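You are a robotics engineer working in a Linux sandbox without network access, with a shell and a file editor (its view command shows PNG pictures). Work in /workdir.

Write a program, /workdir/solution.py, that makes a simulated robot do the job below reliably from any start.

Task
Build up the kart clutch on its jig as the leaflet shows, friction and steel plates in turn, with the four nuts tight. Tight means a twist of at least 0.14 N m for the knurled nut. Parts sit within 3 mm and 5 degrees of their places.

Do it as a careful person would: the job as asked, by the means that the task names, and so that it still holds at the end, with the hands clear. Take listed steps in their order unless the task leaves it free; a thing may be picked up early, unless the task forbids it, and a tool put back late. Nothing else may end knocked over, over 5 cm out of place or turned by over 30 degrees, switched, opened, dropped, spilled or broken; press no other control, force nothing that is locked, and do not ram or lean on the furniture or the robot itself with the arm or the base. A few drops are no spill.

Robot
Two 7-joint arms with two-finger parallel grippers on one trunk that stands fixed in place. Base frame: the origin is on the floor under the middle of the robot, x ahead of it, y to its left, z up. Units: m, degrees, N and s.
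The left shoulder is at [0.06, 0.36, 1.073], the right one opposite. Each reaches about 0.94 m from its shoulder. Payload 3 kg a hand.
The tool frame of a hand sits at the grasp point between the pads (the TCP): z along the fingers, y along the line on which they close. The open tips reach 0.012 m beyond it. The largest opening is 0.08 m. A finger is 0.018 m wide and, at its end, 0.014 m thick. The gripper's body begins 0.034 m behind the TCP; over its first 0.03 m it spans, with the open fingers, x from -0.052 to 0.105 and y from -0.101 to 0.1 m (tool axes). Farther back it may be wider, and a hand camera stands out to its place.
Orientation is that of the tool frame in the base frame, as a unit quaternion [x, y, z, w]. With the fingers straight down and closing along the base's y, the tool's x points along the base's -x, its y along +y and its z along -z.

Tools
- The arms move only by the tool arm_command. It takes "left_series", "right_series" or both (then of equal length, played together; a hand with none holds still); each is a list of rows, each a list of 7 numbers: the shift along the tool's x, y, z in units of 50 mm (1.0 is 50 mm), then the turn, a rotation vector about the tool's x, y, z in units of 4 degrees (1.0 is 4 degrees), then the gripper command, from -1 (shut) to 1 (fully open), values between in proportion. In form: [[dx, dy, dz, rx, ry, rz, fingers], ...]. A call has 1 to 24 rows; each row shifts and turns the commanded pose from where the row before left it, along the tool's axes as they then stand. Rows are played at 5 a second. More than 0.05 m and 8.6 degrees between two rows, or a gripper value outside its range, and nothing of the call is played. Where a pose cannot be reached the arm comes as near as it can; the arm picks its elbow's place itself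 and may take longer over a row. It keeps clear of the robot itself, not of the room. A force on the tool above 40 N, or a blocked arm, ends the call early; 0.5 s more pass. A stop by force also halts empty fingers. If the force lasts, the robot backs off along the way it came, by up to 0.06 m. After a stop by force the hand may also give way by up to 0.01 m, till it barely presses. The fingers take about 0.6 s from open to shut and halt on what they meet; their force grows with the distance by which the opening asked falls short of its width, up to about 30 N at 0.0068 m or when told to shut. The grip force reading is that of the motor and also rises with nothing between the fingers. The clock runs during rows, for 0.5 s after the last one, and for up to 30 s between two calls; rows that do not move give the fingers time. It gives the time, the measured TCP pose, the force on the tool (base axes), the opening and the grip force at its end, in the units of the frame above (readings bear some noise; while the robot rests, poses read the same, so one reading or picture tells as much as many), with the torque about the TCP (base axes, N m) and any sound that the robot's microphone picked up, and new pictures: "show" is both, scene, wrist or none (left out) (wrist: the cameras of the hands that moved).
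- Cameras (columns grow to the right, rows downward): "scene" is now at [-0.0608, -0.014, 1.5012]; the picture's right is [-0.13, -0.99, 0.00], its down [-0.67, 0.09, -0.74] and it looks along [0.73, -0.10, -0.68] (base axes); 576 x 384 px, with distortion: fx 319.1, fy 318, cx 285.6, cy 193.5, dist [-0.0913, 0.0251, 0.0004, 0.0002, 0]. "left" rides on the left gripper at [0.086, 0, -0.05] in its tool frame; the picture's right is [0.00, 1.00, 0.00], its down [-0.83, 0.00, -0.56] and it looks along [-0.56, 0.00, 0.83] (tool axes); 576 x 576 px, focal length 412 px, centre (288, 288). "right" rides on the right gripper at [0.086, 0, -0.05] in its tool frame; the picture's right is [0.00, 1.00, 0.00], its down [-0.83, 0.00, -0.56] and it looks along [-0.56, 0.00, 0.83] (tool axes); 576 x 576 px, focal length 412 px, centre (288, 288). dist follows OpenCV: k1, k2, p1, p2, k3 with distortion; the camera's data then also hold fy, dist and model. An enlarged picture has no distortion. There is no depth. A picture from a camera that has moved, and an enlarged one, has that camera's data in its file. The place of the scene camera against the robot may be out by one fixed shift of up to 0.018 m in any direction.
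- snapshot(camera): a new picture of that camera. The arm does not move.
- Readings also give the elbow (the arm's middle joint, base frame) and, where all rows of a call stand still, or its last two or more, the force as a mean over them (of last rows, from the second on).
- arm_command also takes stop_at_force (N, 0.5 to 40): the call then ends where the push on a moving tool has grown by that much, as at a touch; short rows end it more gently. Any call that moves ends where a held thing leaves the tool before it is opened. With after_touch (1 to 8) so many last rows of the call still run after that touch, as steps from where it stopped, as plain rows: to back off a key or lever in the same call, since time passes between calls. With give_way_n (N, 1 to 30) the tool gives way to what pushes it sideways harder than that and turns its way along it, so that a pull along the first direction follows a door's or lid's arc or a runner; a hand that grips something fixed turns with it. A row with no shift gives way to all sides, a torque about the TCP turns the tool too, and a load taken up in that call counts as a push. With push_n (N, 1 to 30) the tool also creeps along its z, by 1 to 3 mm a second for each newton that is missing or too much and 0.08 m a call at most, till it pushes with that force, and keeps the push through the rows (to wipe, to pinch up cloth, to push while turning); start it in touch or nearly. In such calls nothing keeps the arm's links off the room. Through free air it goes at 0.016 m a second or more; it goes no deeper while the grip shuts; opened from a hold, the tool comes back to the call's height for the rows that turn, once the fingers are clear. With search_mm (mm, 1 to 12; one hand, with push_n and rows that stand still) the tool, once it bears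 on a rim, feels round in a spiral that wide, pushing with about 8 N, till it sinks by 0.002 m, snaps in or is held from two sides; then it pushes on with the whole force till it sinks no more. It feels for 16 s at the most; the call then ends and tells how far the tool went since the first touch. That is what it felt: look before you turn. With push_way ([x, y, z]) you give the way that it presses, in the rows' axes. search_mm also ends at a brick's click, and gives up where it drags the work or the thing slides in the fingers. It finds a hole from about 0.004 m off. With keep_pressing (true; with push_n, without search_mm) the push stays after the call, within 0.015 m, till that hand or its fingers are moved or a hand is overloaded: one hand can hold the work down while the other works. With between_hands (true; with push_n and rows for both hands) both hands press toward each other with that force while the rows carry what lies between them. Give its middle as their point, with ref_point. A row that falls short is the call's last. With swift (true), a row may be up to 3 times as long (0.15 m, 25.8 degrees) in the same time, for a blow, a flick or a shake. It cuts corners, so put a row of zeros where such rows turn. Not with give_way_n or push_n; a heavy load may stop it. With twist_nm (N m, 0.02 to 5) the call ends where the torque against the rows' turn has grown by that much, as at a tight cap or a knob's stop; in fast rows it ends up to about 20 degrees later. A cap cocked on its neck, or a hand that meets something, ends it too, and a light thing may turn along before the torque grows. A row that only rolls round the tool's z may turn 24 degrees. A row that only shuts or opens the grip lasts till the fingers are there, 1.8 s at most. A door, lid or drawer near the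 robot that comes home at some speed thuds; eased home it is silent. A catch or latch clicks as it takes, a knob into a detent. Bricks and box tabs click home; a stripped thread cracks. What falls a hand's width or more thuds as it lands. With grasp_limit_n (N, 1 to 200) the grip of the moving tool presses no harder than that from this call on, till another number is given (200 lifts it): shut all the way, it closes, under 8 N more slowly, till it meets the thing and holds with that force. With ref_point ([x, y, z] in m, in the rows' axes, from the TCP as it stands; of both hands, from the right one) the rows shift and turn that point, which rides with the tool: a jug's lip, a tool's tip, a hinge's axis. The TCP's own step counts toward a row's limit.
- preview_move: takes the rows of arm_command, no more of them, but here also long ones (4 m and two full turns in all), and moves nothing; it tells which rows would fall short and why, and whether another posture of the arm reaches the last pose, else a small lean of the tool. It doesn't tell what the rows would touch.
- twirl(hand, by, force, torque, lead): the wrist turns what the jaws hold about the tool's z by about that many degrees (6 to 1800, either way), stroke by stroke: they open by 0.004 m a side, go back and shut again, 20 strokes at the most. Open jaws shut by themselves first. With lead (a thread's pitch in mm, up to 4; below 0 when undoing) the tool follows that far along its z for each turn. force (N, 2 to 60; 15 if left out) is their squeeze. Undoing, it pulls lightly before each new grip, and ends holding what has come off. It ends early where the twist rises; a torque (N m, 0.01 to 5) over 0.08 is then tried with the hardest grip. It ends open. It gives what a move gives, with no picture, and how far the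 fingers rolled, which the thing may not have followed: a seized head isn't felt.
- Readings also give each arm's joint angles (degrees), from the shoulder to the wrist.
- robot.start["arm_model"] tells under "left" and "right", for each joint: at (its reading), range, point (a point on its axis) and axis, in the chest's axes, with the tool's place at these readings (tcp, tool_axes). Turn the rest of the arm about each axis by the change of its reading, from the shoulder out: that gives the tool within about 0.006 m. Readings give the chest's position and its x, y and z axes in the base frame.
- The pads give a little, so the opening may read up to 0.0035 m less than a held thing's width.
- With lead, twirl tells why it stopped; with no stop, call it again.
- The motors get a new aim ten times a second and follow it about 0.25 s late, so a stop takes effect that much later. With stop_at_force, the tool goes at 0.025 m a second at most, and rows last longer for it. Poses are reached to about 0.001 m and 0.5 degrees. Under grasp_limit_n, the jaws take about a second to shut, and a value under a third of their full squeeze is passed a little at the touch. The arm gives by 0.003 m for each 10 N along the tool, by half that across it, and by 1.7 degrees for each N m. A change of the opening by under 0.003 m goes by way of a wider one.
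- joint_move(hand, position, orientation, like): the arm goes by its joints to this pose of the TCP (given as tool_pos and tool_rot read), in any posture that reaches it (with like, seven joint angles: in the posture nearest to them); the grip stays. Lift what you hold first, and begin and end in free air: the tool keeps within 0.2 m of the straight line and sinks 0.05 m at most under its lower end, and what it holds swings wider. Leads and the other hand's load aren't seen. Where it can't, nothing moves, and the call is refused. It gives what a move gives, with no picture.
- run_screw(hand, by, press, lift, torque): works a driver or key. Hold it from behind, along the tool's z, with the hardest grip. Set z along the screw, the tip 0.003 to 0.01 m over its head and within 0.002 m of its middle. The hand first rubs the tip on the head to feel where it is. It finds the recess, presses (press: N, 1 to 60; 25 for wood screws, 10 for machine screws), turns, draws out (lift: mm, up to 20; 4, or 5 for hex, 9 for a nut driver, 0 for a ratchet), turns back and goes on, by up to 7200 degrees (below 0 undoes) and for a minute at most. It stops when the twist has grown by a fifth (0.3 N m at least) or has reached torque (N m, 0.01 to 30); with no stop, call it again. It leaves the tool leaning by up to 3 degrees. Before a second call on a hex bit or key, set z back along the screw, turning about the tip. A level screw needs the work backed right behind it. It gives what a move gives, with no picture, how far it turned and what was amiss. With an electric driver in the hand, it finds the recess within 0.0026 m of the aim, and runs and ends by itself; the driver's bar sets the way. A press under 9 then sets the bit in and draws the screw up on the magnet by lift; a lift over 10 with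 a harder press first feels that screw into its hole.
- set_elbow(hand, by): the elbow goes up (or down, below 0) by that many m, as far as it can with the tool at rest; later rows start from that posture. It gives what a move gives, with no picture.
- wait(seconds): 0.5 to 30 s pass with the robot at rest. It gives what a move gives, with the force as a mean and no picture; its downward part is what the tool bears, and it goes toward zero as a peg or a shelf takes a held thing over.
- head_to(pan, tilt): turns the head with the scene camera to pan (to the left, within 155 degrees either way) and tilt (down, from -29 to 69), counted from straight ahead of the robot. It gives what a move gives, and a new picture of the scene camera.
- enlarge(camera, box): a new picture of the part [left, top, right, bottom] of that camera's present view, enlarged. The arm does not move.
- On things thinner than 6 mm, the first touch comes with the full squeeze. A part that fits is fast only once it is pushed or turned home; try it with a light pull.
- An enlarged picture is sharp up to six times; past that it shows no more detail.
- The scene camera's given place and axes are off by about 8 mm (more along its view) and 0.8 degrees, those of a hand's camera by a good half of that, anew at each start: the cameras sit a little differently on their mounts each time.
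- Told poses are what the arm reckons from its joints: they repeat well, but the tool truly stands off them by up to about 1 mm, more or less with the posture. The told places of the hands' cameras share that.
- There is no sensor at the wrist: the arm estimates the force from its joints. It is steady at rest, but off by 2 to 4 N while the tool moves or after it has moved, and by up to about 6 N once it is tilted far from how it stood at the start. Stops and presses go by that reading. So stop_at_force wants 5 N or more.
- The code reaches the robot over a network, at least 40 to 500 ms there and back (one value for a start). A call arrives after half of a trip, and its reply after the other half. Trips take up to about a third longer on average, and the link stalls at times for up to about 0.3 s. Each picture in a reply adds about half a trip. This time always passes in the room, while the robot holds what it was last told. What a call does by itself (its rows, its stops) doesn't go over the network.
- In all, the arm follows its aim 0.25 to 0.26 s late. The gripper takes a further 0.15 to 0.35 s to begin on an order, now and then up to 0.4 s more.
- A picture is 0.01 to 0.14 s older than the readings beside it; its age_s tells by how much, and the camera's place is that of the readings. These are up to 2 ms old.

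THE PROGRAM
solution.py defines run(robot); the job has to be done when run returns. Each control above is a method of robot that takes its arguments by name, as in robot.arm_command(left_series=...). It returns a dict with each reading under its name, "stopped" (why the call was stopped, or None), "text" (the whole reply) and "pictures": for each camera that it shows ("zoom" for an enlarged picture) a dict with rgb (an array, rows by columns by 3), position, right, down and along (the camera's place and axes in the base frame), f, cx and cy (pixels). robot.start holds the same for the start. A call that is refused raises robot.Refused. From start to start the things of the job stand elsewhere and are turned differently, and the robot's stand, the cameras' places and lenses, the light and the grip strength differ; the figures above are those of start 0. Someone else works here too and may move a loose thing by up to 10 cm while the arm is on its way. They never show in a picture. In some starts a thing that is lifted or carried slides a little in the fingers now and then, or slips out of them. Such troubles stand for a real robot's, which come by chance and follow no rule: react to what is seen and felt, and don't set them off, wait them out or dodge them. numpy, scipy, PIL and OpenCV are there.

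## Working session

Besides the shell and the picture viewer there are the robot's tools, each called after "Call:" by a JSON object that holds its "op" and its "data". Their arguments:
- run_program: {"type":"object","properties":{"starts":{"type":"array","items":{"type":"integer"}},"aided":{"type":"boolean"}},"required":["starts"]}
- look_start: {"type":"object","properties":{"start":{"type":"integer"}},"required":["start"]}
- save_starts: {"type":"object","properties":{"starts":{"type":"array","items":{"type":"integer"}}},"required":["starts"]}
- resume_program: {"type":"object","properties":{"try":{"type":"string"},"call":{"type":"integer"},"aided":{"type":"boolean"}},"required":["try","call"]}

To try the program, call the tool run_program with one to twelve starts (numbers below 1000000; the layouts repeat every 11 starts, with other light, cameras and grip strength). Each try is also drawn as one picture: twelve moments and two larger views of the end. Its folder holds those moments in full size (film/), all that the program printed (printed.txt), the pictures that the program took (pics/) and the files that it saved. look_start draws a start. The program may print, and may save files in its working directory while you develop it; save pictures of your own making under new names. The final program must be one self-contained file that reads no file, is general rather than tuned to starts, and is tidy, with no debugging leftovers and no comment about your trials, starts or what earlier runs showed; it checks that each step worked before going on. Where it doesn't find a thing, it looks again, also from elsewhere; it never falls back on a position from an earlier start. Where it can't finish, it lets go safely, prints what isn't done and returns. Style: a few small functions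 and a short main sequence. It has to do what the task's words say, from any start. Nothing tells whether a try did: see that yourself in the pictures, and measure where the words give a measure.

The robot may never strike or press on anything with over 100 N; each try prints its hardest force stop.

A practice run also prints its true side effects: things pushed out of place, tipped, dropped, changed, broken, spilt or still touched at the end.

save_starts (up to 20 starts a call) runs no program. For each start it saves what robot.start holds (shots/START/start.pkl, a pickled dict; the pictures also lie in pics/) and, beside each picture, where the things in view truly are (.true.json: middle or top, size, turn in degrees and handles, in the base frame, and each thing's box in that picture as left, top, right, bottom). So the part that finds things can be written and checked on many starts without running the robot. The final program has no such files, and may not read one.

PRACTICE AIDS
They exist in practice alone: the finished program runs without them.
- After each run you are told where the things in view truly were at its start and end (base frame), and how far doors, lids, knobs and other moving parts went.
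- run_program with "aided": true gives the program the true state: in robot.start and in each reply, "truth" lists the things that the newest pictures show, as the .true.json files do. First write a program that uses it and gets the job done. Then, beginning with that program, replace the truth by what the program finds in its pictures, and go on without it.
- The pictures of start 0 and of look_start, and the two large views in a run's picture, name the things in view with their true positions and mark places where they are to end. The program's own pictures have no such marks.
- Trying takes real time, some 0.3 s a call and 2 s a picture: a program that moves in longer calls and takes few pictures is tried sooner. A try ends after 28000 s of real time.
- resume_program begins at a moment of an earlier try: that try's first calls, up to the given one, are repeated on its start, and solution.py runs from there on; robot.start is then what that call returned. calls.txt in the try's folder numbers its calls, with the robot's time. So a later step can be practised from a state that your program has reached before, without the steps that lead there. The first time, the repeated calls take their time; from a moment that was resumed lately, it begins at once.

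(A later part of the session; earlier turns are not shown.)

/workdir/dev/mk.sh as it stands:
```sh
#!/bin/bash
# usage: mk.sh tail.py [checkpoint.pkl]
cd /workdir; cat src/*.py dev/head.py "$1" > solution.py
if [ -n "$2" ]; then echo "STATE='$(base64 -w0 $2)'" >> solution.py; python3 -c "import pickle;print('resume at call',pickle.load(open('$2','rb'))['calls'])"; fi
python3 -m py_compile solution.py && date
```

```bash
cd /workdir; cat src/e_bench.py src/f_handling.py
```

```text
# ---------------------------------------------------------------- the bench

BENCH_HEIGHT = 740.0  # a first guess, until the label has been measured
LABEL_VIEWS = {"right": [(0, 15, 230, 0), (-80, 0, 200, 0), (-10, 0, 150, 12), (0, -10, 300, 15), (70, 0, 200, -8),
                         (150, -10, 220, 0)],
               "left": [(-50, 10, 300, -15), (0, 20, 240, 0), (0, 0, 300, -12), (50, 10, 300, -15)]}
STATIONS = [[(-205, -300, 0, 0), (-205, 0, 0, 0), (-205, 300, 0, 0)],
            [(-170, 170, 50, -8), (-130, -90, -40, -8), (-130, -330, 35, -8)]]


class Bench:
    """The two arms and what is known of the things before them."""

    def __init__(self, robot):
        self.left, self.right = Arm(robot, "left"), Arm(robot, "right")
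        self.z, self.jig, self.label = BENCH_HEIGHT, None, None
        self.loose, self.built, self.stands, self.views = [], [], [], []

    def safe_height(self):
        """A height over the top of everything."""
        tops = [thing.pose[2, 3] + thing.shape.height for thing in self.loose + self.built]
        return max(tops + [self.z + HUB.height]) + 10

    def travel(self, arm, goal, below=0.0, **options):
        """Goes up, across and down to the goal. `below` is how far a load reaches under the TCP."""
        here = arm.pose
        high = self.safe_height() + max(below, hand_depth(here), hand_depth(goal))
        if high > here[2, 3] + 3:
            arm.move(raised(here, high - here[2, 3]), 150)
        if high > goal[2, 3] + 3:
            arm.move(raised(goal, high - goal[2, 3]))
        arm.move(goal, 230 if goal[2, 3] > high - 3 else 120, **options)

    def park(self, arm):
        """Takes an arm out of the way and undoes the drift of its joints toward their limits."""
        self.travel(arm, tool_pose((480, 480 * arm.sign, self.z + 300), 0), below=70)
        arm.take_posture(PARKED)

    def find_label(self):
        for y in (-150, -400, 100):
            self.right.move(tool_pose((630, y, self.z + 260), 0))
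            found = label_corners(self.right.look(), self.z + LABEL_ON_JIG[2])
            if found:
                return found[1]
        raise Setback("the jig was not found")

    def sight_label(self, arm):
        """Views of the label from all round, each with the pixels of its corners."""
        at, sightings = self.label[:3, 3], []
        for extra in (0, 60):
            for yaw, lean, distance, aside in LABEL_VIEWS[arm.side]:
                tool = arm.viewpoint(at, yaw, lean, distance + extra, aside)
                if tool is not None:
                    arm.move(tool, settle=2)
                    view = arm.look(at, 125)
                    found = label_corners(view, at[2])
                    sightings += [(view, found[0])] if found else []
            if len(sightings) >= len(LABEL_VIEWS[arm.side]) - 1 and np.median(solve_mount(sightings, self.label, 30)[2]) < 0.3:
                return sightings
        raise Setback(f"the {arm.side} camera could not be calibrated")

    def feel_height(self, jig):
        """The height of the bench, from a light touch on top of the jig's shaft."""
        arm, touch = self.right, tool_pose(carry(jig, (0, 6, SHAFT.height + TIP)), 0)
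        arm.asked_gap = 0
        arm.move(raised(touch, 30))
        arm.move(raised(touch, 6), 60, settle=2)
        felt = arm.feel(raised(touch, -7))
        z = arm.pose[2, 3] - TIP - SHAFT.height
        note("felt", felt, z, jig[2, 3], arm.force)
        arm.move(raised(touch, 30), 100)
        arm.asked_gap = 80
        return z if felt and abs(z - jig[2, 3]) < 4 else jig[2, 3]

    def measure_jig(self):
        """Calibrates the right camera and finds the jig's shaft."""
        arm, views = self.right, []
        self.label = self.find_label()
        sightings = self.sight_label(arm)
        arm.mount, self.label, _ = solve_mount(sightings, self.label, 30)
        self.z = self.feel_height(self.label @ pose(-LABEL_ON_JIG))
        self.label[2, 3] = self.z + LABEL_ON_JIG[2]
        arm.mount, self.label, misfit = solve_mount(sightings, self.label, (30, 30, 0.05))
        note("calibration", arm.mount[:3, 3], turn_of(arm.mount), self.label[:3, 3], yaw_of(self.label), misfit)
        guess = self.label @ pose(-LABEL_ON_JIG)
        for yaw in (60, 0):
            arm.move(tool_pose(carry(guess, (-10, 0, 110)), yaw), settle=2)
            views.append(arm.look(carry(guess, (0, 0, 35)), 70))
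        found = search(views[-1], JIG, [guess], lattice((4, 4, 0), 0.5), 0.5)
        self.jig = refine(views, JIG, found, (9, 9, 0.3, 0, 0, 0.2))
        note("jig", self.jig.pose[:3, 3], yaw_of(self.jig.pose), self.jig.score, guess[:3, 3])
        if self.jig.score < 0.35:
            raise Setback("the jig's shaft was not found")

    def calibrate_left(self):
        self.park(self.right)
        self.left.mount = solve_mount(self.sight_label(self.left), self.label, 1.0)[0]
        self.park(self.left)

    def lacks(self, shape):
        return sum(thing.shape is shape for thing in self.loose + self.built) < KIT[shape]

    def survey(self, wanted=None, stations=STATIONS[0], strays=()):
        """Looks over the bench and lists the loose parts. A wanted kind is also sought fallen over or on the jig."""
        self.right.asked_gap, self.views = 80, []
        for x, y, yaw, lean in stations:
            self.travel(self.right, tool_pose((*self.jig.pose[:2, 3] + (x, y), self.z + 260), yaw, lean), settle=1)
            self.views.append(self.right.look())
        known, self.loose = self.loose, list(strays)
        seen = [(thing, view) for shape in filter(self.lacks, KIT) for view in self.views
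                for thing in spot(view, shape, [level((0, 0, self.z + shape.stand))])]
        keep_survey(self, seen)
        for old in known:
            unseen = not any(view.inside(view.project(old.middle)) for view in self.views)
            if self.lacks(old.shape) and (unseen or any(thing.score > 0.3 and old.matches(thing) for thing, _ in seen)):
                self.loose.append(old)
        self.take_stock(seen, trust=0.6 if wanted is None else 2, heaped=False)
        if wanted and self.lacks(wanted):
            seen = [(thing, view) for rests in self.rests_of(wanted) for view in self.views
                    for thing in spot(view, wanted, rests, self.jig)]
            keep_survey(self, seen)
            self.take_stock(seen, trust=2, heaped=True)
        note("survey", len(self.loose) + len(self.built), [(t.shape.name[-6:], *t.pose[:2, 3].round().astype(int).tolist(), round(float(t.score), 2)) for t in self.loose])

    def rests_of(self, shape):
        """Sets of poses in which a part may have come to rest after a fall."""
        upright = [[level((0, 0, self.z + height))] for height in (0, 15, 38, 62, 90)]
        yaws = range(0, 180 if shape.topples == 90 else 360, 15)
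        return upright + [[shape.resting((0, 0, self.z + 3), yaw, shape.topples) for yaw in yaws]] * bool(shape.topples)

    def take_stock(self, seen, trust, heaped):
        """Adds the best of the parts seen to the list. One that merits less than `trust` is first looked at closely."""
        def merit(thing):
            return thing.score + 0.15 * (thing.shape.radius > 50)

        tried = []
        for thing, view in sorted(seen, key=lambda entry: -merit(entry[0])):
            if thing.score > 0.28 and self.lacks(thing.shape) and self.has_room(thing, heaped):
                if not any(thing.matches(other) for other in tried):
                    tried.append(thing)
                    sure = thing if merit(thing) > trust else self.examine(thing, view.eye)
                    self.loose += [sure] if sure and self.has_room(sure, heaped) else []

    def has_room(self, thing, heaped):
        """Whether none of the known things could account for this one. In a heap, large parts may overlap others."""
        def clashes(other):
            radii = thing.shape.radius + other.shape.radius
            return apart(thing.pose, other.pose) < radii * (0.2 if heaped and radii > 50 else 0.8)

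        return (not any(map(clashes, self.loose)) and (heaped or apart(thing.pose, self.jig.pose) > 80)
                and all(np.linalg.norm(thing.pose[:3, 3] - other.pose[:3, 3]) > 5 for other in self.built))

    def examine(self, thing, eye):
        """The part with its whole pose, from a close look; None if it is not there."""
        arm, distance = self.right, 1.2 * (self.safe_height() + 70 - thing.middle[2]) + thing.shape.radius
        tools = [arm.viewpoint(thing.middle, yaw, lean, distance) for yaw, lean in ((0, 0), (45, 10), (0, 15), (0, 30))]
        for tool in [tool for tool in tools if tool is not None][:2]:
            self.travel(arm, tool, settle=2)
            view = arm.close_up(thing, 35, self.built)
            found = pin_down(view, thing, eye)
            keep(view, [found], guess=pack(thing), eye=eye); note("examined", desc(found), found.pose[:3, 3] - thing.pose[:3, 3], shows_colour(view, found), truth(arm, thing.shape, found))
            if found.score > 0.45 and shows_colour(view, found):
                return found
            if found.score < 0.3:
                break
        return None

    def note_stands(self):
        """Lists what the parts are laid out on."""
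        for thing in self.loose:
            if thing.shape.stand:
                small = Thing(STAND, level((*thing.pose[:2, 3], self.z)))
                self.stands.append(rails_under(self.view_of(thing.pose), thing) if thing.shape.radius > 50 else small)

    def view_of(self, where):
        return min(self.views, key=lambda view: apart(view.camera, where))

    def find(self, shape):
        """The loose parts of that kind, or only one that lies on the jig. Looks again, from elsewhere, if none is known."""
        for stations in (None, *STATIONS):
            if stations:
                self.survey(shape, stations)
            things = sorted((thing for thing in self.loose if thing.shape is shape),
                            key=lambda thing: apart(thing.pose, self.jig.pose))
            if things and apart(things[0].pose, self.jig.pose) < 65 + shape.radius:
                return things[:1]
            if things:
                return sorted(things, key=lambda thing: np.linalg.norm(thing.pose[:2, 3] - self.right.shoulder[:2]))
        raise Missing(f"no {shape.name} was found")

    def free_places(self, thing):
        """Where a part could be set down: the empty rails if it is a plate, and the nearest spots of bare bench."""
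        shape, others = thing.shape, [other for other in self.loose if other is not thing]

        def free(place):
            return (np.linalg.norm(place[:2, 3] - self.right.shoulder[:2]) < 785
                    and apart(place, self.jig.pose) > 140 + shape.radius / 2 and apart(place, thing.pose) > 20
                    and all(apart(place, other.pose) > shape.radius + other.shape.radius + 18 for other in others))

        def bare(place):
            circles = [(share * (shape.radius + 12), 0) for share in (0.3, 0.6, 0.8, 1)]
            return all(colour_share(self.view_of(place), "bench", place[:3, 3], [circle])[0] > 0.9 for circle in circles)

        rails = [raised(stand.pose, RAILS.height) for stand in self.stands if stand.shape is RAILS and shape.stand > 10]
        spots = [level(at, yaw_of(thing.pose)) for at in grid(span(280, 20), span(440, 20), [0]) + self.jig.pose[:3, 3]]
        spots = sorted(filter(free, spots), key=lambda place: apart(place, thing.pose))
        return list(filter(free, rails)), list(itertools.islice(filter(bare, spots), 30))

# ---------------------------------------------------------------- taking and placing

@dataclass
class Grip:
    """How a kind of part is held. Heights count from its underside."""
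    width: float         # the opening of the fingers on it
    tip: float           # the height of the fingertips
    middle: float        # the height of the middle of the contact
    yaw: float = 0.0     # the tool's yaw against the part's
    at: tuple = (0, 0)   # where on the part, seen from above
    room: float = 12.0   # how much wider the fingers stand before they grip; below 0 for a grip from inside

    def tool(self, lean):
        """The tool's pose in the part's frame."""
        cos, sin, _ = heading(lean)
        rise = self.tip + TIP * cos + 9 * abs(sin)
        return level((*self.at, 0), self.yaw) @ tool_pose(((self.middle - rise) * sin / cos, 0, rise), 0, lean)


GRIPS = {SLEEVE: Grip(24.2, 5, 12), BASKET: Grip(5.8, 27, 37, yaw=22.5, at=58.8 * heading(-67.5)[:2], room=15),
         WASHER: Grip(34.5, -1, 1.5), HUB: Grip(64.5, 25, 34, yaw=45), FRICTION: Grip(53, -2, 1.5, room=-11),
         STEEL: Grip(52, -2, 1, room=-13), PUSHER: Grip(8.6, 13, 17), BEARING: Grip(24.8, 1.5, 5),
         PRESSURE: Grip(33.4, 6.5, 12), SPRING: Grip(16, 14, 21, room=10), NUT: Grip(20.5, 2, 7, room=10)}
FAR_GRIPS = {SLEEVE: [GRIPS[SLEEVE], Grip(24.2, 11.5, 15, room=10)],
             HUB: [Grip(9.5, 25, 35, yaw=yaw, at=POSTS[0], room=10) for yaw in (15, 45, 75)],
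             PRESSURE: [Grip(33.4, 6.5, 12, yaw=yaw) for yaw in range(0, 90, 15)]}
LEANS, FAR_LEANS = (0, 4, 7, 10, 14, 18), (0, 7, 14, 21, 28, 35, -14, -21, -28, -35, -42)
OFFSETS = [(0, 0), (0, 0), (-0.7, 0), (0.7, 0), (0, 0.7), (0, -0.7), (-1.4, 0), (1.4, 0)]  # ahead and aside, for each try
RIGHTING_LEAN = 50    # between the fingers and the axis of a part that is to be stood up


@dataclass
class Plan:
    """How a part is to be moved: with what grip, from which pose and to which."""
    arm: Arm
    thing: Thing
    grip: Grip
    lean: float
    start: np.ndarray
    end: np.ndarray
    merit: float


def clearance(points, things):
    near = [thing for thing in things
            if np.linalg.norm(points[:, :2] - thing.pose[:2, 3], axis=1).min() < thing.shape.radius + 10]
    return min([thing.distance(points).min() for thing in near], default=10.0)


def merit_of(bench, arm, thing, where, grip, lean, future=()):
    """How well the hand gets at a part in this pose; None if it does not."""
    tool, hand = where @ grip.tool(lean), hand_points(grip.width + max(grip.room, 0))
    points = carry(raised(tool, 2), hand)
    lowest, body = points[:, 2].min() - 2 - bench.z, points[hand[:, 2] < -25, 2].min() - bench.z
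    if not arm.reaches(tool) or lowest < -4 or body < (16 if tilt_of(where) < 3 else 6):
        return None
    room = clearance(points, [other for other in (*bench.loose, *bench.built, bench.jig, *future) if other is not thing])
    soft = clearance(points, [stand for stand in bench.stands if stand.shape is RAILS or apart(stand.pose, where) > 30])
    comfort = min(arm.slack(tool), 20) / 6 - abs(arm.wrist_turn(tool) - 47 * arm.sign) / 120 - abs(tool[2, 1]) * 10
    return min(room, 6) + min(soft, 3) + 2 * min(lowest, 0) + comfort if room > 1 else None


def best_of(poses, *grasp):
    """The pose that is best gripped, with its merit; None if there is none."""
    bench, arm, thing, *rest = grasp
    options = [(merit_of(bench, arm, thing, where, *rest), where) for where in poses]
    return max((option for option in options if option[0] is not None), key=lambda option: option[0], default=None)


def alike(shape, where):
    """The poses at which a part looks the same."""
    start = where if shape.period or tilt_of(where) < 1 else spun(where, bearing_of(-where[2, :2]))
    return [spun(start, angle) for angle in np.arange(0, 360, shape.period or 15)]


def make_plan(bench, arms, things, end, grips, leans, start=None):
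    """The best way of taking one of the parts to the end pose, from where it lies or from `start`; or None."""
    plans = []
    for arm, thing, grip, lean in itertools.product(arms, things, grips, leans):
        take = best_of(alike(thing.shape, thing.pose if start is None else start), bench, arm, thing, grip, lean)
        put = take and best_of(alike(thing.shape, end), bench, arm, thing, grip, lean)
        if put:
            merit = take[0] + put[0] - abs(lean) / (5 if grip.tip > 0 else 1.5)
            plans.append(Plan(arm, thing, grip, lean, take[1], put[1], merit))
    return max(plans, key=lambda plan: plan.merit, default=None)


def holds(arm):
    """Whether something keeps the fingers from going all the way."""
    return 2.5 < arm.gap < 76 and abs(arm.gap - arm.asked_gap) > 2.5


def hover(bench, plan):
    """Goes over the part and corrects the plan's start by a last look at it."""
    arm, shape = plan.arm, plan.thing.shape
    tool = plan.start @ plan.grip.tool(plan.lean)
    tops = [thing.middle[2] + thing.shape.height / 2 for thing in bench.loose]
    arm.asked_gap = min(2 * shape.radius + 25, 80)
    height = max(max(tops) + 8, plan.thing.middle[2] + shape.height / 2 + 30) + hand_depth(tool)
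    bench.travel(arm, raised(tool, height - tool[2, 3]), settle=2)
    view = arm.close_up(plan.thing, 16, bench.built)
    found = locate(view, shape, plan.start, 6)
    keep(view, [found]); note("hover", desc(found), found.pose[:3, 3] - plan.start[:3, 3], truth(arm, shape))
    if found.score < 0.42:
        raise Setback(f"the {shape.name} is not where it was")
    turn = yaw_of(inverse(found.pose) @ plan.start)
    plan.start = spun(found.pose, turn - (wrap(turn, shape.period) if shape.period else 0))


def pick(bench, plan):
    """Grips the part. Returns its pose in the tool frame."""
    arm, shape, grip = plan.arm, plan.thing.shape, plan.grip
    note("PICK", shape.name, arm.side, "lean", plan.lean, "merit", plan.merit, "yaws", *[round(yaw_of(w @ grip.tool(plan.lean) @ DOWN)) for w in (plan.start, plan.end)], "tilt", tilt_of(plan.start))
    try:
        hover(bench, plan)
    finally:
        bench.loose.remove(plan.thing)
    tool = plan.start @ grip.tool(plan.lean)
    up = (0, 0, 1) - tool[2, 1] * tool[:3, 1]
    arm.asked_gap = grip.width + grip.room
    arm.line_up(shifted(tool, up * (shape.height - grip.tip + 3 + shape.radius * heading(tilt_of(plan.start))[1])))
    arm.feel(tool)
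    if arm.pose[2, 3] > tool[2, 3] + 3.5:
        raise Setback(f"the fingers met something beside the {shape.name}")
    arm.set_gap(0 if grip.room > 0 else 80)
    note("shut", arm.gap, arm.reading("gripper_force"), arm.pose[:3, 3] - tool[:3, 3], arm.force)
    if abs(arm.gap - grip.width) > (2.5 if grip.room > 0 else 5):
        arm.set_gap(grip.width + grip.room)
        raise Setback(f"the fingers missed the {shape.name}")
    held = inverse(arm.pose) @ plan.start
    held[1, 3] = inverse(grip.tool(plan.lean))[1, 3]
    return held


def look_in_hand(plan, held):
    """A picture of the part in the fingers, where it may have slid or tipped, and the part as it shows there."""
    arm, shape, guess = plan.arm, plan.thing.shape, plan.arm.pose @ held
    if not holds(arm):
        raise Setback(f"the {shape.name} slipped out of the fingers")
    view, fits = arm.close_up(Thing(shape, guess), 22), []
    for tip in (0, -4, 4, -9, 9, -15, 15):
        prior = nudged(guess, np.r_[0, 0, 0, tip * arm.pose[:3, 1]])
        found = search(view, shape, [prior], lattice((0.6, 0.6, 8), 0.3), 0.3)
        fits.append(refine([view], shape, found, (0.9, 0.9, 2.5, 2, 2, 2 * bool(shape.period)), prior, 0.6))
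        if fits[0].score > 0.52:
            break
    seen = max(fits, key=lambda fit: fit.score + 0.04 * (fit is fits[0]))
    keep(view, [seen]); note("in hand", desc(seen), seen.pose[:3, 3] - guess[:3, 3], turn_of(seen.pose @ inverse(guess)), truth(arm, shape))
    if seen.score < 0.33:
        raise Setback(f"the {shape.name} sits badly in the fingers")
    return view, seen


def aim(bench, view, end, guide):
    """The end pose, set right by where the shaft or stud under it shows in the picture."""
    guess = level((*end[:2, 3], bench.z), yaw_of(bench.jig.pose))
    found = search(view, guide, [guess], lattice((2.2, 2.2, 0), 0.25), 0.25)
    found = refine([view], guide, found, (0.8, 0.8, 0.35, 0, 0, 0), guess, 0.5)
    note("aim", guide.name, found.score, found.pose[:3, 3] - guess[:3, 3])
    return shifted(end, (found.pose[:3, 3] - guess[:3, 3]) * (found.score > 0.4))


def bring_over(bench, plan, held, where):
    tool = where @ inverse(held)
    bench.travel(plan.arm, raised(tool, bench.safe_height() - where[2, 3]), tool[2, 3] - where[2, 3], settle=2)


def lower(bench, plan, held, entry, slack, guide):
    """Carries the part over and lowers it to within `slack` of the end pose. `entry` is where it must be in line."""
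    arm = plan.arm
    for ahead, aside in OFFSETS:
        bring_over(bench, plan, held, plan.end)
        view, seen = look_in_hand(plan, held)
        held = inverse(arm.pose) @ seen.pose
        view.blind += [seen]
        offset = carry(level((0, 0, 0), yaw_of(arm.pose @ DOWN)), (ahead, aside, 0))
        tool = shifted(aim(bench, view, plan.end, guide) if guide else plan.end, offset) @ inverse(held)
        arm.line_up(raised(tool, entry + 2))
        arm.feel(raised(tool, -0.5))
        note("lowered", arm.pose[:3, 3] - tool[:3, 3], arm.force)
        if arm.pose[2, 3] < tool[2, 3] + slack and holds(arm):
            return held
    raise Setback(f"the {plan.thing.shape.name} did not go into its place")


def let_go(plan, gap=None):
    plan.arm.set_gap(gap or plan.grip.width + plan.grip.room)
    plan.arm.move(raised(plan.arm.pose, 45), 120)
    plan.arm.set_gap(80)


def back_off(arm):
    """Frees the fingers from whatever they are still on, and rises."""
    if holds(arm):
        arm.set_gap(arm.gap + (5 if arm.asked_gap < arm.gap else -11))
    arm.asked_gap = arm.gap
    arm.move(raised(arm.pose, 30), 100)


def transfer(bench, plan, entry, slack, guide=None):
    """Takes the part and lowers it to the plan's end, still held. If that fails, it is put back where it lay."""
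    held = pick(bench, plan)
    try:
        return lower(bench, plan, held, entry, slack, guide)
    except Setback:
        if holds(plan.arm):
            bring_over(bench, plan, held, plan.start)
            plan.arm.feel(raised(plan.start @ inverse(held), -2))
            let_go(plan)
        raise


def relay_plan(bench, thing, end, leans):
    """The best way, with either hand, to a place from where the right hand can build the part in; or None."""
    grip, arms = GRIPS[thing.shape], [bench.left, bench.right]
    for places in bench.free_places(thing):
        useful = (place for place in places if make_plan(bench, [bench.right], [thing], end, [grip], leans, place))
        plans = (make_plan(bench, arms, [thing], place, FAR_GRIPS.get(thing.shape, [grip]), FAR_LEANS) for place in useful)
        plans = list(itertools.islice(filter(None, plans), 3))
        if plans:
            return max(plans, key=lambda plan: plan.merit - apart(plan.start, plan.end) / 150)
    return None


def righting_plan(bench, thing):
    """A way to take a part that lies on its side and to set it down so steeply that it falls on its end; or None."""
    shape, axis, middle = thing.shape, bearing_of(thing.pose[:2, 2]), thing.shape.height / 2
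    grip = Grip(GRIPS[shape].width, middle - 1.2 - 0.84 * shape.radius, middle)
    starts = [shape.resting(thing.middle - (0, 0, shape.radius), yaw, 90) for yaw in (axis, axis + 180)]
    tilt = 0.7 * bearing_of((middle, shape.radius))
    ends = [shape.resting(place[:3, 3], yaw, tilt) for place in bench.free_places(thing)[1][:12] for yaw in (-60, 0, 60)]
    for arm in (bench.right, bench.left):
        take, put = (best_of(poses, bench, arm, thing, grip, RIGHTING_LEAN) for poses in (starts, ends))
        if take and put:
            return Plan(arm, thing, grip, RIGHTING_LEAN, take[1], put[1], take[0] + put[0])
    return None


def rearrange(bench, thing, end, leans):
    """Stands up or brings nearer a part that the right hand cannot build in from how it lies."""
    fallen = tilt_of(thing.pose) > 65
    plan = righting_plan(bench, thing) if fallen else relay_plan(bench, thing, end, leans)
    if not plan:
        raise Setback(f"the {thing.shape.name} is out of reach")
    if plan.arm is bench.left:
        bench.park(bench.right)
    try:
        transfer(bench, plan, 3, 3)
        let_go(plan)
    finally:
        if plan.arm is bench.left:
            bench.park(bench.left)
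    if fallen:
        bench.survey(thing.shape)
    else:
        bench.loose.append(Thing(thing.shape, plan.end))
```

```bash
cd /workdir; cat src/g_nuts.py src/h_main.py; cat dev/t_all.py; cat dev/t_steps.py; cat dev/mk2.py; cat dev/brief.py
```

```text
# ---------------------------------------------------------------- the nuts

PITCH = 1.0           # of the studs' thread
THREAD = 6.0          # how far a nut runs down it
NUT_GAP = 25.5        # an opening that frees a nut and still passes its neighbours
TIGHT = 0.14          # N m
OVERTURN = 170.0      # how far the hand turns on once the nut resists that much


def stroke_range(arm, axis, lean):
    """The yaws between which the hand can turn a nut without leaving its reach; None if there are none."""
    def reaches(yaw):
        return arm.reaches(level(axis, yaw) @ GRIPS[NUT].tool(lean))

    ahead = arm.azimuth(axis)
    ends = [list(itertools.takewhile(reaches, ahead + np.arange(0, limit, 2 * np.sign(limit)))) for limit in (-98, 194)]
    return (ends[0][-1], ends[1][-1]) if ends[0] else None


def nut_lean(arm, axis):
    """The least lean that gives the hand a good stroke on this stud."""
    for lean in (0, 10, 12, 15, 18):
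        stroke = stroke_range(arm, axis, lean)
        if stroke and stroke[1] - stroke[0] > 105:
            return lean
    raise Missing("a stud is out of reach")


def screw_down(plan, axis, seat):
    """Turns a nut that sits on its stud at `axis`, stroke by stroke, until it resists and the pads slide round it."""
    arm = plan.arm
    low, high = stroke_range(arm, np.r_[axis[:2], seat], plan.lean)
    per_row, turned, resisted = (18 if plan.lean else 24), 0.0, 0.0

    def tool(yaw, turned):
        return level((*axis[:2], max(axis[2] - turned / 360 * PITCH, seat)), yaw) @ plan.grip.tool(plan.lean)

    def yaw_now():
        return arm.wrist_turn(arm.pose) + arm.azimuth(axis) - 47 * arm.sign

    def arc(start, end, step):
        """Poses round the stud; going forward, they follow the nut down."""
        yaws = np.linspace(start, end, int(np.ceil(abs(end - start) / step)) + 1)
        return [tool(yaw, turned + max(start - yaw, 0)) for yaw in yaws]

    def resists():
        arm.set_gap(0)
        if abs(arm.gap - plan.grip.width) > 2.5:
            raise Setback("a nut has left its stud")
        stops = [arm.play(arc(yaw_now(), yaw_now() - 15, 5), twist_nm=TIGHT) for _ in range(3)]
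        note("test", round(turned), stops, arm.gap)
        return sum(stops) >= 2

    while resisted < OVERTURN:
        if turned > 360 * (THREAD / PITCH + 5):
            raise Setback("a nut does not get tight")
        tight = turned > 360 * THREAD / PITCH + 90 and (resisted or resists())
        start = yaw_now()
        poses = arc(start, min(low, start - 5), per_row)
        arm.play([poses[0], *poses, poses[-1]], [0] * len(poses) + [NUT_GAP], swift=True)
        turned += start - yaw_now()
        resisted += (start - yaw_now()) * bool(tight)
        note("stroke", round(turned), arm.pose[:3, 3] - tool(yaw_now(), turned)[:3, 3], arm.force, arm.gap)
        if resisted < OVERTURN:
            arm.play([arm.pose] + arc(yaw_now(), high, 22)[1:], swift=True)

# ---------------------------------------------------------------- the job

ATTEMPTS = 8


@dataclass
class Step:
    """A part and its place on the jig. Heights are those of its underside over the bench."""
    shape: Shape
    seat: float
    entry: float           # where it has to be in line
    release: float = 0.0   # where the hand stops lowering it, if that is not its seat
    slack: float = 4.5     # from how much higher it still finds its way by itself
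    guide: Shape = None    # what it goes over, if that shows beside the held part
    at: tuple = (0, 0)


STEPS = [Step(SLEEVE, 22, 54, slack=20, guide=SHAFT), Step(BASKET, 22, 54), Step(WASHER, 40, 54, slack=12, guide=SHAFT),
         Step(HUB, 43, 54),
         *(Step(shape, seat, 69, 63.5) for shape, seat in zip([FRICTION, STEEL] * 3, (46.9, 50.2, 52.5, 55.7, 58.1))),
         Step(PUSHER, 52.8, 61), Step(BEARING, 65, 73), Step(PRESSURE, 61.4, 88),
         *(Step(SPRING, 66.4, 88, guide=STUD, at=POSTS[k]) for k in (0, 3, 1, 2)),
         *(Step(NUT, 93.8, 103, 93.8 + THREAD, 1.3, STUD, POSTS[k]) for k in (0, 2, 3, 1))]


def seat_of(bench, step):
    """Where the part belongs: friction plates go by the basket, all that comes after the hub by the hub."""
    guide = BASKET if step.shape is FRICTION else HUB
    base = next((thing.pose for thing in bench.built if thing.shape is guide), bench.jig.pose)
    yaw = yaw_of(bench.jig.pose) + wrap(yaw_of(base) - yaw_of(bench.jig.pose), guide.period)
    return level((*base[:2, 3], bench.z), yaw) @ level((*step.at, step.seat))


def goal_of(bench, step):
    """The pose at which the part is let go, and the leans that the hand may have there."""
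    end = raised(seat_of(bench, step), step.release and step.release - step.seat)
    if step.shape is NUT:
        return end, [nut_lean(bench.right, end[:3, 3])]
    return end, LEANS[1:4] if step.shape in (FRICTION, STEEL) else LEANS


def crowded(bench, thing):
    """Whether the hand could not get at a small part well once the clutch stands beside it."""
    if thing.shape is SLEEVE or thing.shape.radius > 20 or apart(thing.pose, bench.jig.pose) > 130:
        return False
    clutch = [Thing(step.shape, seat_of(bench, step)) for step in STEPS if step.shape in (BASKET, HUB)]
    takes = [best_of(alike(thing.shape, thing.pose), bench, bench.right, thing, GRIPS[thing.shape], lean, clutch)
             for lean in LEANS[:4]]
    return not any(take and take[0] > 8 for take in takes)


def stand_back(bench, trouble):
    print(f"Looking again, as {trouble}.")
    note("SETBACK", trouble)
    back_off(bench.right)
    bench.park(bench.right)


def clear_jig(bench):
    """Moves away the parts that stand too close to the jig."""
    for _ in range(ATTEMPTS):
        thing = next((thing for thing in bench.loose if crowded(bench, thing)), None)
        if thing is None:
            return
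        try:
            rearrange(bench, thing, *goal_of(bench, next(step for step in STEPS if step.shape is thing.shape)))
        except Setback as trouble:
            stand_back(bench, trouble)
            bench.survey(thing.shape)


def find_on_clutch(bench, step):
    """The part of this step if it shows at or over its seat, else None. Follows up how basket and hub have turned."""
    shape, seat = step.shape, seat_of(bench, step)
    view = bench.right.look(carry(bench.jig.pose, (0, 0, max(step.seat, 45))), 140)
    fingers = view.blind
    view.blind = fingers + bench.built + [bench.jig]
    turned = [spun(raised(seat, 18), angle) for angle in ((0, -4, 4) if shape.period else (0,))]
    starts = seat, search(view, shape, turned, lattice((0.8, 0.8, 20), 0.4), 0.4)
    fits = [refine([view], shape, start, (0.5, 0.5, 2, 1.5, 1.5, 3 * bool(shape.period)), raised(seat, start[2, 3] - seat[2, 3]))
            for start in starts]
    found = max(fits, key=lambda fit: fit.score + 0.08 * (fit is fits[0]))
    note("seat", desc(found), found.pose[:3, 3] - seat[:3, 3], [round(float(t.score), 2) for t in fits], shows_colour(view, found), truth(bench.right, shape))
    keep(view, [found])
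    if found.score < 0.42 or not shows_colour(view, found):
        return None
    for thing in bench.built:
        if thing.shape in (BASKET, HUB):
            view.blind = fingers + [other for other in bench.built + [found] if other is not thing]
            again = refine([view], thing.shape, thing.pose, (0.4, 0.4, 0.05, 0.1, 0.1, 2), start=1.5)
            note("  again", desc(again), again.pose[:3, 3] - thing.pose[:3, 3])
            thing.pose = again.pose if again.score > 0.3 else thing.pose
    return found


def is_seated(bench, step, found):
    return found is not None and abs(found.pose[2, 3] - bench.z - step.seat) < 2.2 and tilt_of(found.pose) < 3


def look_again(bench, step):
    """Looks for the part of this step on the clutch, from two sides."""
    for yaw in (0, 45):
        bench.right.asked_gap = 80
        bench.travel(bench.right, tool_pose(carry(bench.jig.pose, (-15, 0, max(step.seat, 60) + 60)), yaw), settle=2)
        found = find_on_clutch(bench, step)
        if found:
            return found
    return None


def choose_plan(bench, step):
    """A plan for a part of this step, which is first stood up or brought nearer if need be."""
    end, leans = goal_of(bench, step)
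    for _ in range(4):
        things = bench.find(step.shape)
        upright = [thing for thing in things if tilt_of(thing.pose) <= 65]
        plan = make_plan(bench, [bench.right], upright, end, [GRIPS[step.shape]], leans)
        if plan:
            return plan
        rearrange(bench, things[0], end, leans)
    raise Setback(f"the {step.shape.name} is out of reach")


def fit(bench, step):
    """Fetches one part and builds it in."""
    plan, is_nut = choose_plan(bench, step), step.shape is NUT
    if is_nut and apart(plan.start, plan.end) < 2 and plan.start[2, 3] < plan.end[2, 3] + step.slack:
        held = pick(bench, plan)
    else:
        held = transfer(bench, plan, bench.z + step.entry - plan.end[2, 3], step.slack, step.guide)
    if is_nut:
        screw_down(plan, (plan.arm.pose @ held)[:3, 3], bench.z + step.seat)
    let_go(plan, NUT_GAP if is_nut else None)


def build_in(bench, step):
    """Fits a part and checks it. After a setback it looks where the part has got to and goes on from there."""
    for _ in range(ATTEMPTS):
        finished = step.shape is not NUT
        try:
            fit(bench, step)
            finished, found = True, find_on_clutch(bench, step)
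            if not is_seated(bench, step, found):
                raise Setback(f"the {step.shape.name} does not show in its seat")
        except Setback as trouble:
            stand_back(bench, trouble)
            found = look_again(bench, step)
        if finished and is_seated(bench, step, found):
            return bench.built.append(found)
        bench.survey(step.shape, strays=[found] if found else [])
    raise Setback(f"the {step.shape.name} could not be built in")


def run(robot):
    robot = Counted(robot)
    bench = Bench(robot)
    try:
        bench.park(bench.left)
        bench.measure_jig()
        bench.calibrate_left()
        bench.survey()
        bench.note_stands()
        clear_jig(bench)
        checkpoint(bench, "0")
        for step in STEPS:
            build_in(bench, step)
            checkpoint(bench, str(len(bench.built)))
        print("The clutch is built up and its four nuts are tight.")
    except (Setback, Missing, robot.Refused) as trouble:
        print(f"Stopped, as {trouble}. Not done:", ", ".join(step.shape.name for step in STEPS[len(bench.built):]))
    bench.park(bench.right)


_take_stock=Bench.take_stock
def take_stock_all(self,seen,trust,heaped): return _take_stock(self,seen,2,heaped)
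Bench.take_stock=take_stock_all

def run(robot):
    bench,param=resume(robot)
    try:
        for step in STEPS[len(bench.built):int(param)]:
            build_in(bench, step)
            checkpoint(bench, str(len(bench.built)))
        print('steps done')
    except (Setback, Missing) as trouble:
        print('Stopped',trouble)
# usage: mk2.py tail.py run:ck[:call[:param]] ...   builds solution.py with several checkpoints, chosen by the clock
import sys,glob,base64,pickle,py_compile,os
src=''.join(open(f).read() for f in sorted(glob.glob('/workdir/src/*.py'))+['/workdir/dev/head.py',sys.argv[1]])
states=[]
for a in sys.argv[2:]:
    run,ck,*rest=a.split(':'); raw=open(f'/workdir/runs/{run}/ck_{ck}.pkl','rb').read()
    call=int(rest[0]) if rest and rest[0] else pickle.loads(raw)['calls']
    clock=[float(l.split()[1]) for l in open(f'/workdir/runs/{run}/calls.txt') if l.split()[0]==str(call)][0]
    states.append((clock,call,rest[1] if len(rest)>1 else '',base64.b64encode(raw).decode())); print(run,'call',call,'clock',clock)
src+=f'\nSTATES={states!r}\n'+'''
def resume(robot):
    global STATE
    clock,call,param,STATE=min(STATES,key=lambda s:abs(s[0]-robot.start['clock']))
    robot=Counted(robot); b,_=restore(robot,Bench); CALLS[0]=call; TRUTH[0]=robot.start.get('truth')
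    return b,param
'''
open('/workdir/solution.py','w').write(src); py_compile.compile('/workdir/solution.py',doraise=True)
import sys,re,glob
for f in sorted(glob.glob(f'/workdir/runs/{sys.argv[1]}*/log.txt')):
    full=len(sys.argv)>2
    print('==',f.split('/')[-2]); out=[]; odd=False
    def flush():
        if out and (full or odd): print(' '.join(out))
    for l in open(f):
        m=re.match(r'\[(\d+) (\d+)s w\d+\] (.*)',l); t=m.group(3) if m else l.strip()
        v=re.findall(r'\[([^\]]*)\]',t); q=re.search(r' q (\S+)',t); tl=re.search(r'tilt (\S+)',t)
        if t.startswith('PICK'):
            flush(); odd=False; out=[m.group(1),re.sub(r'knurled |clutch | merit.*|ight|eft| lean','',t[5:])]
        elif t.startswith('hover'):
            d=[float(x) for x in v[1].split()]; out.append('h'+q.group(1)); 
            if float(q.group(1))<0.5 or max(map(abs,d))>3: odd=True; out.append(str(d))
        elif t.startswith('shut'): out.append('gap'+t.split()[1])
        elif t.startswith('in hand'):
            out.append('i'+q.group(1)+' dz'+v[1].split()[2]+' t'+tl.group(1)); odd|=float(q.group(1))<0.45 or abs(float(v[1].split()[2]))>1.8 or float(tl.group(1))>2.5
        elif t.startswith('lowered') or t.startswith('searched'):
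            out.append(t[:3].upper()+'('+','.join(v[0].split())+') F'+v[1].split()[2]); odd|=float(v[0].split()[2])>1.9
        elif t.startswith('seat'):
            out.append('s'+q.group(1)+' dz'+v[1].split()[2]+' t'+tl.group(1)); odd|=float(q.group(1))<0.48 or abs(float(v[1].split()[2]))>1.4 or float(tl.group(1))>2 or 'False' in t
        elif t.startswith('aim'): out.append('A'+t.split()[2]+'('+','.join(v[0].split())+')'); odd|=float(t.split()[2])<0.4
        elif t.startswith('examined'): out.append('\n    X '+re.sub(r' +',' ',t[9:])); odd=True
        elif t.startswith('SETBACK'): out.append('<<'+t[8:70]+'>>'); odd=True
        elif t.startswith('line'): out.append('lu')
        elif t.startswith('test'): out.append('{'+t.split()[1]+''.join(x.strip()[0] for x in v[0].split(','))+'}'); odd|=v[0].count('True')<2
        elif t.startswith(('stroke','CK','  again','calib','jig')): pass
        elif t.startswith('survey'):
            out.append('S'+t.split()[1]); odd|=t.split()[1]!='20'
        elif t.startswith('TEXT'): out.append('TEXT:'+t[-45:]); odd=True
        elif t.startswith('The clutch is'): flush(); out=[]; print('DONE')
        else: out.append('<<'+t[:110]+'>>'); odd=True
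    flush()
    print('  ',open(f[:-7]+'printed.txt').read().strip().split('\n')[-1][:160] if glob.glob(f[:-7]+'printed.txt') else '')
```

```bash
cd /workdir; dev/mk.sh /dev/null; ls runs/023_start17 | head -50; cat runs/023_start17/printed.txt; free -m; df -h /workdir | tail -1
```

```text
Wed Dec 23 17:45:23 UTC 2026
calls.txt
ck_0.pkl
ck_1.pkl
ck_10.pkl
ck_11.pkl
ck_12.pkl
ck_13.pkl
ck_14.pkl
ck_15.pkl
ck_16.pkl
ck_17.pkl
ck_18.pkl
ck_19.pkl
ck_2.pkl
ck_20.pkl
ck_3.pkl
ck_4.pkl
ck_5.pkl
ck_6.pkl
ck_7.pkl
ck_8.pkl
ck_9.pkl
film
film.png
k0041_001.jpg
k0041_001.pkl
k0043_002.jpg
k0043_002.pkl
k0045_003.jpg
k0045_003.pkl
k0047_004.jpg
k0047_004.pkl
k0049_005.jpg
k0049_005.pkl
k0051_006.jpg
k0051_006.pkl
k0053_007.jpg
k0053_007.pkl
k0055_008.jpg
k0055_008.pkl
k0057_009.jpg
k0057_009.pkl
k0059_010.jpg
k0059_010.pkl
k0061_011.jpg
k0061_011.pkl
k0063_012.jpg
k0063_012.pkl
k0065_013.jpg
k0065_013.pkl
The clutch is built up and its four nuts are tight.
               total        used        free      shared  buff/cache   available
Mem:            3984         375        3605          13         237        3609
Swap:              0           0           0
/dev/vda        252G  4.4G   77G   6% /
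```

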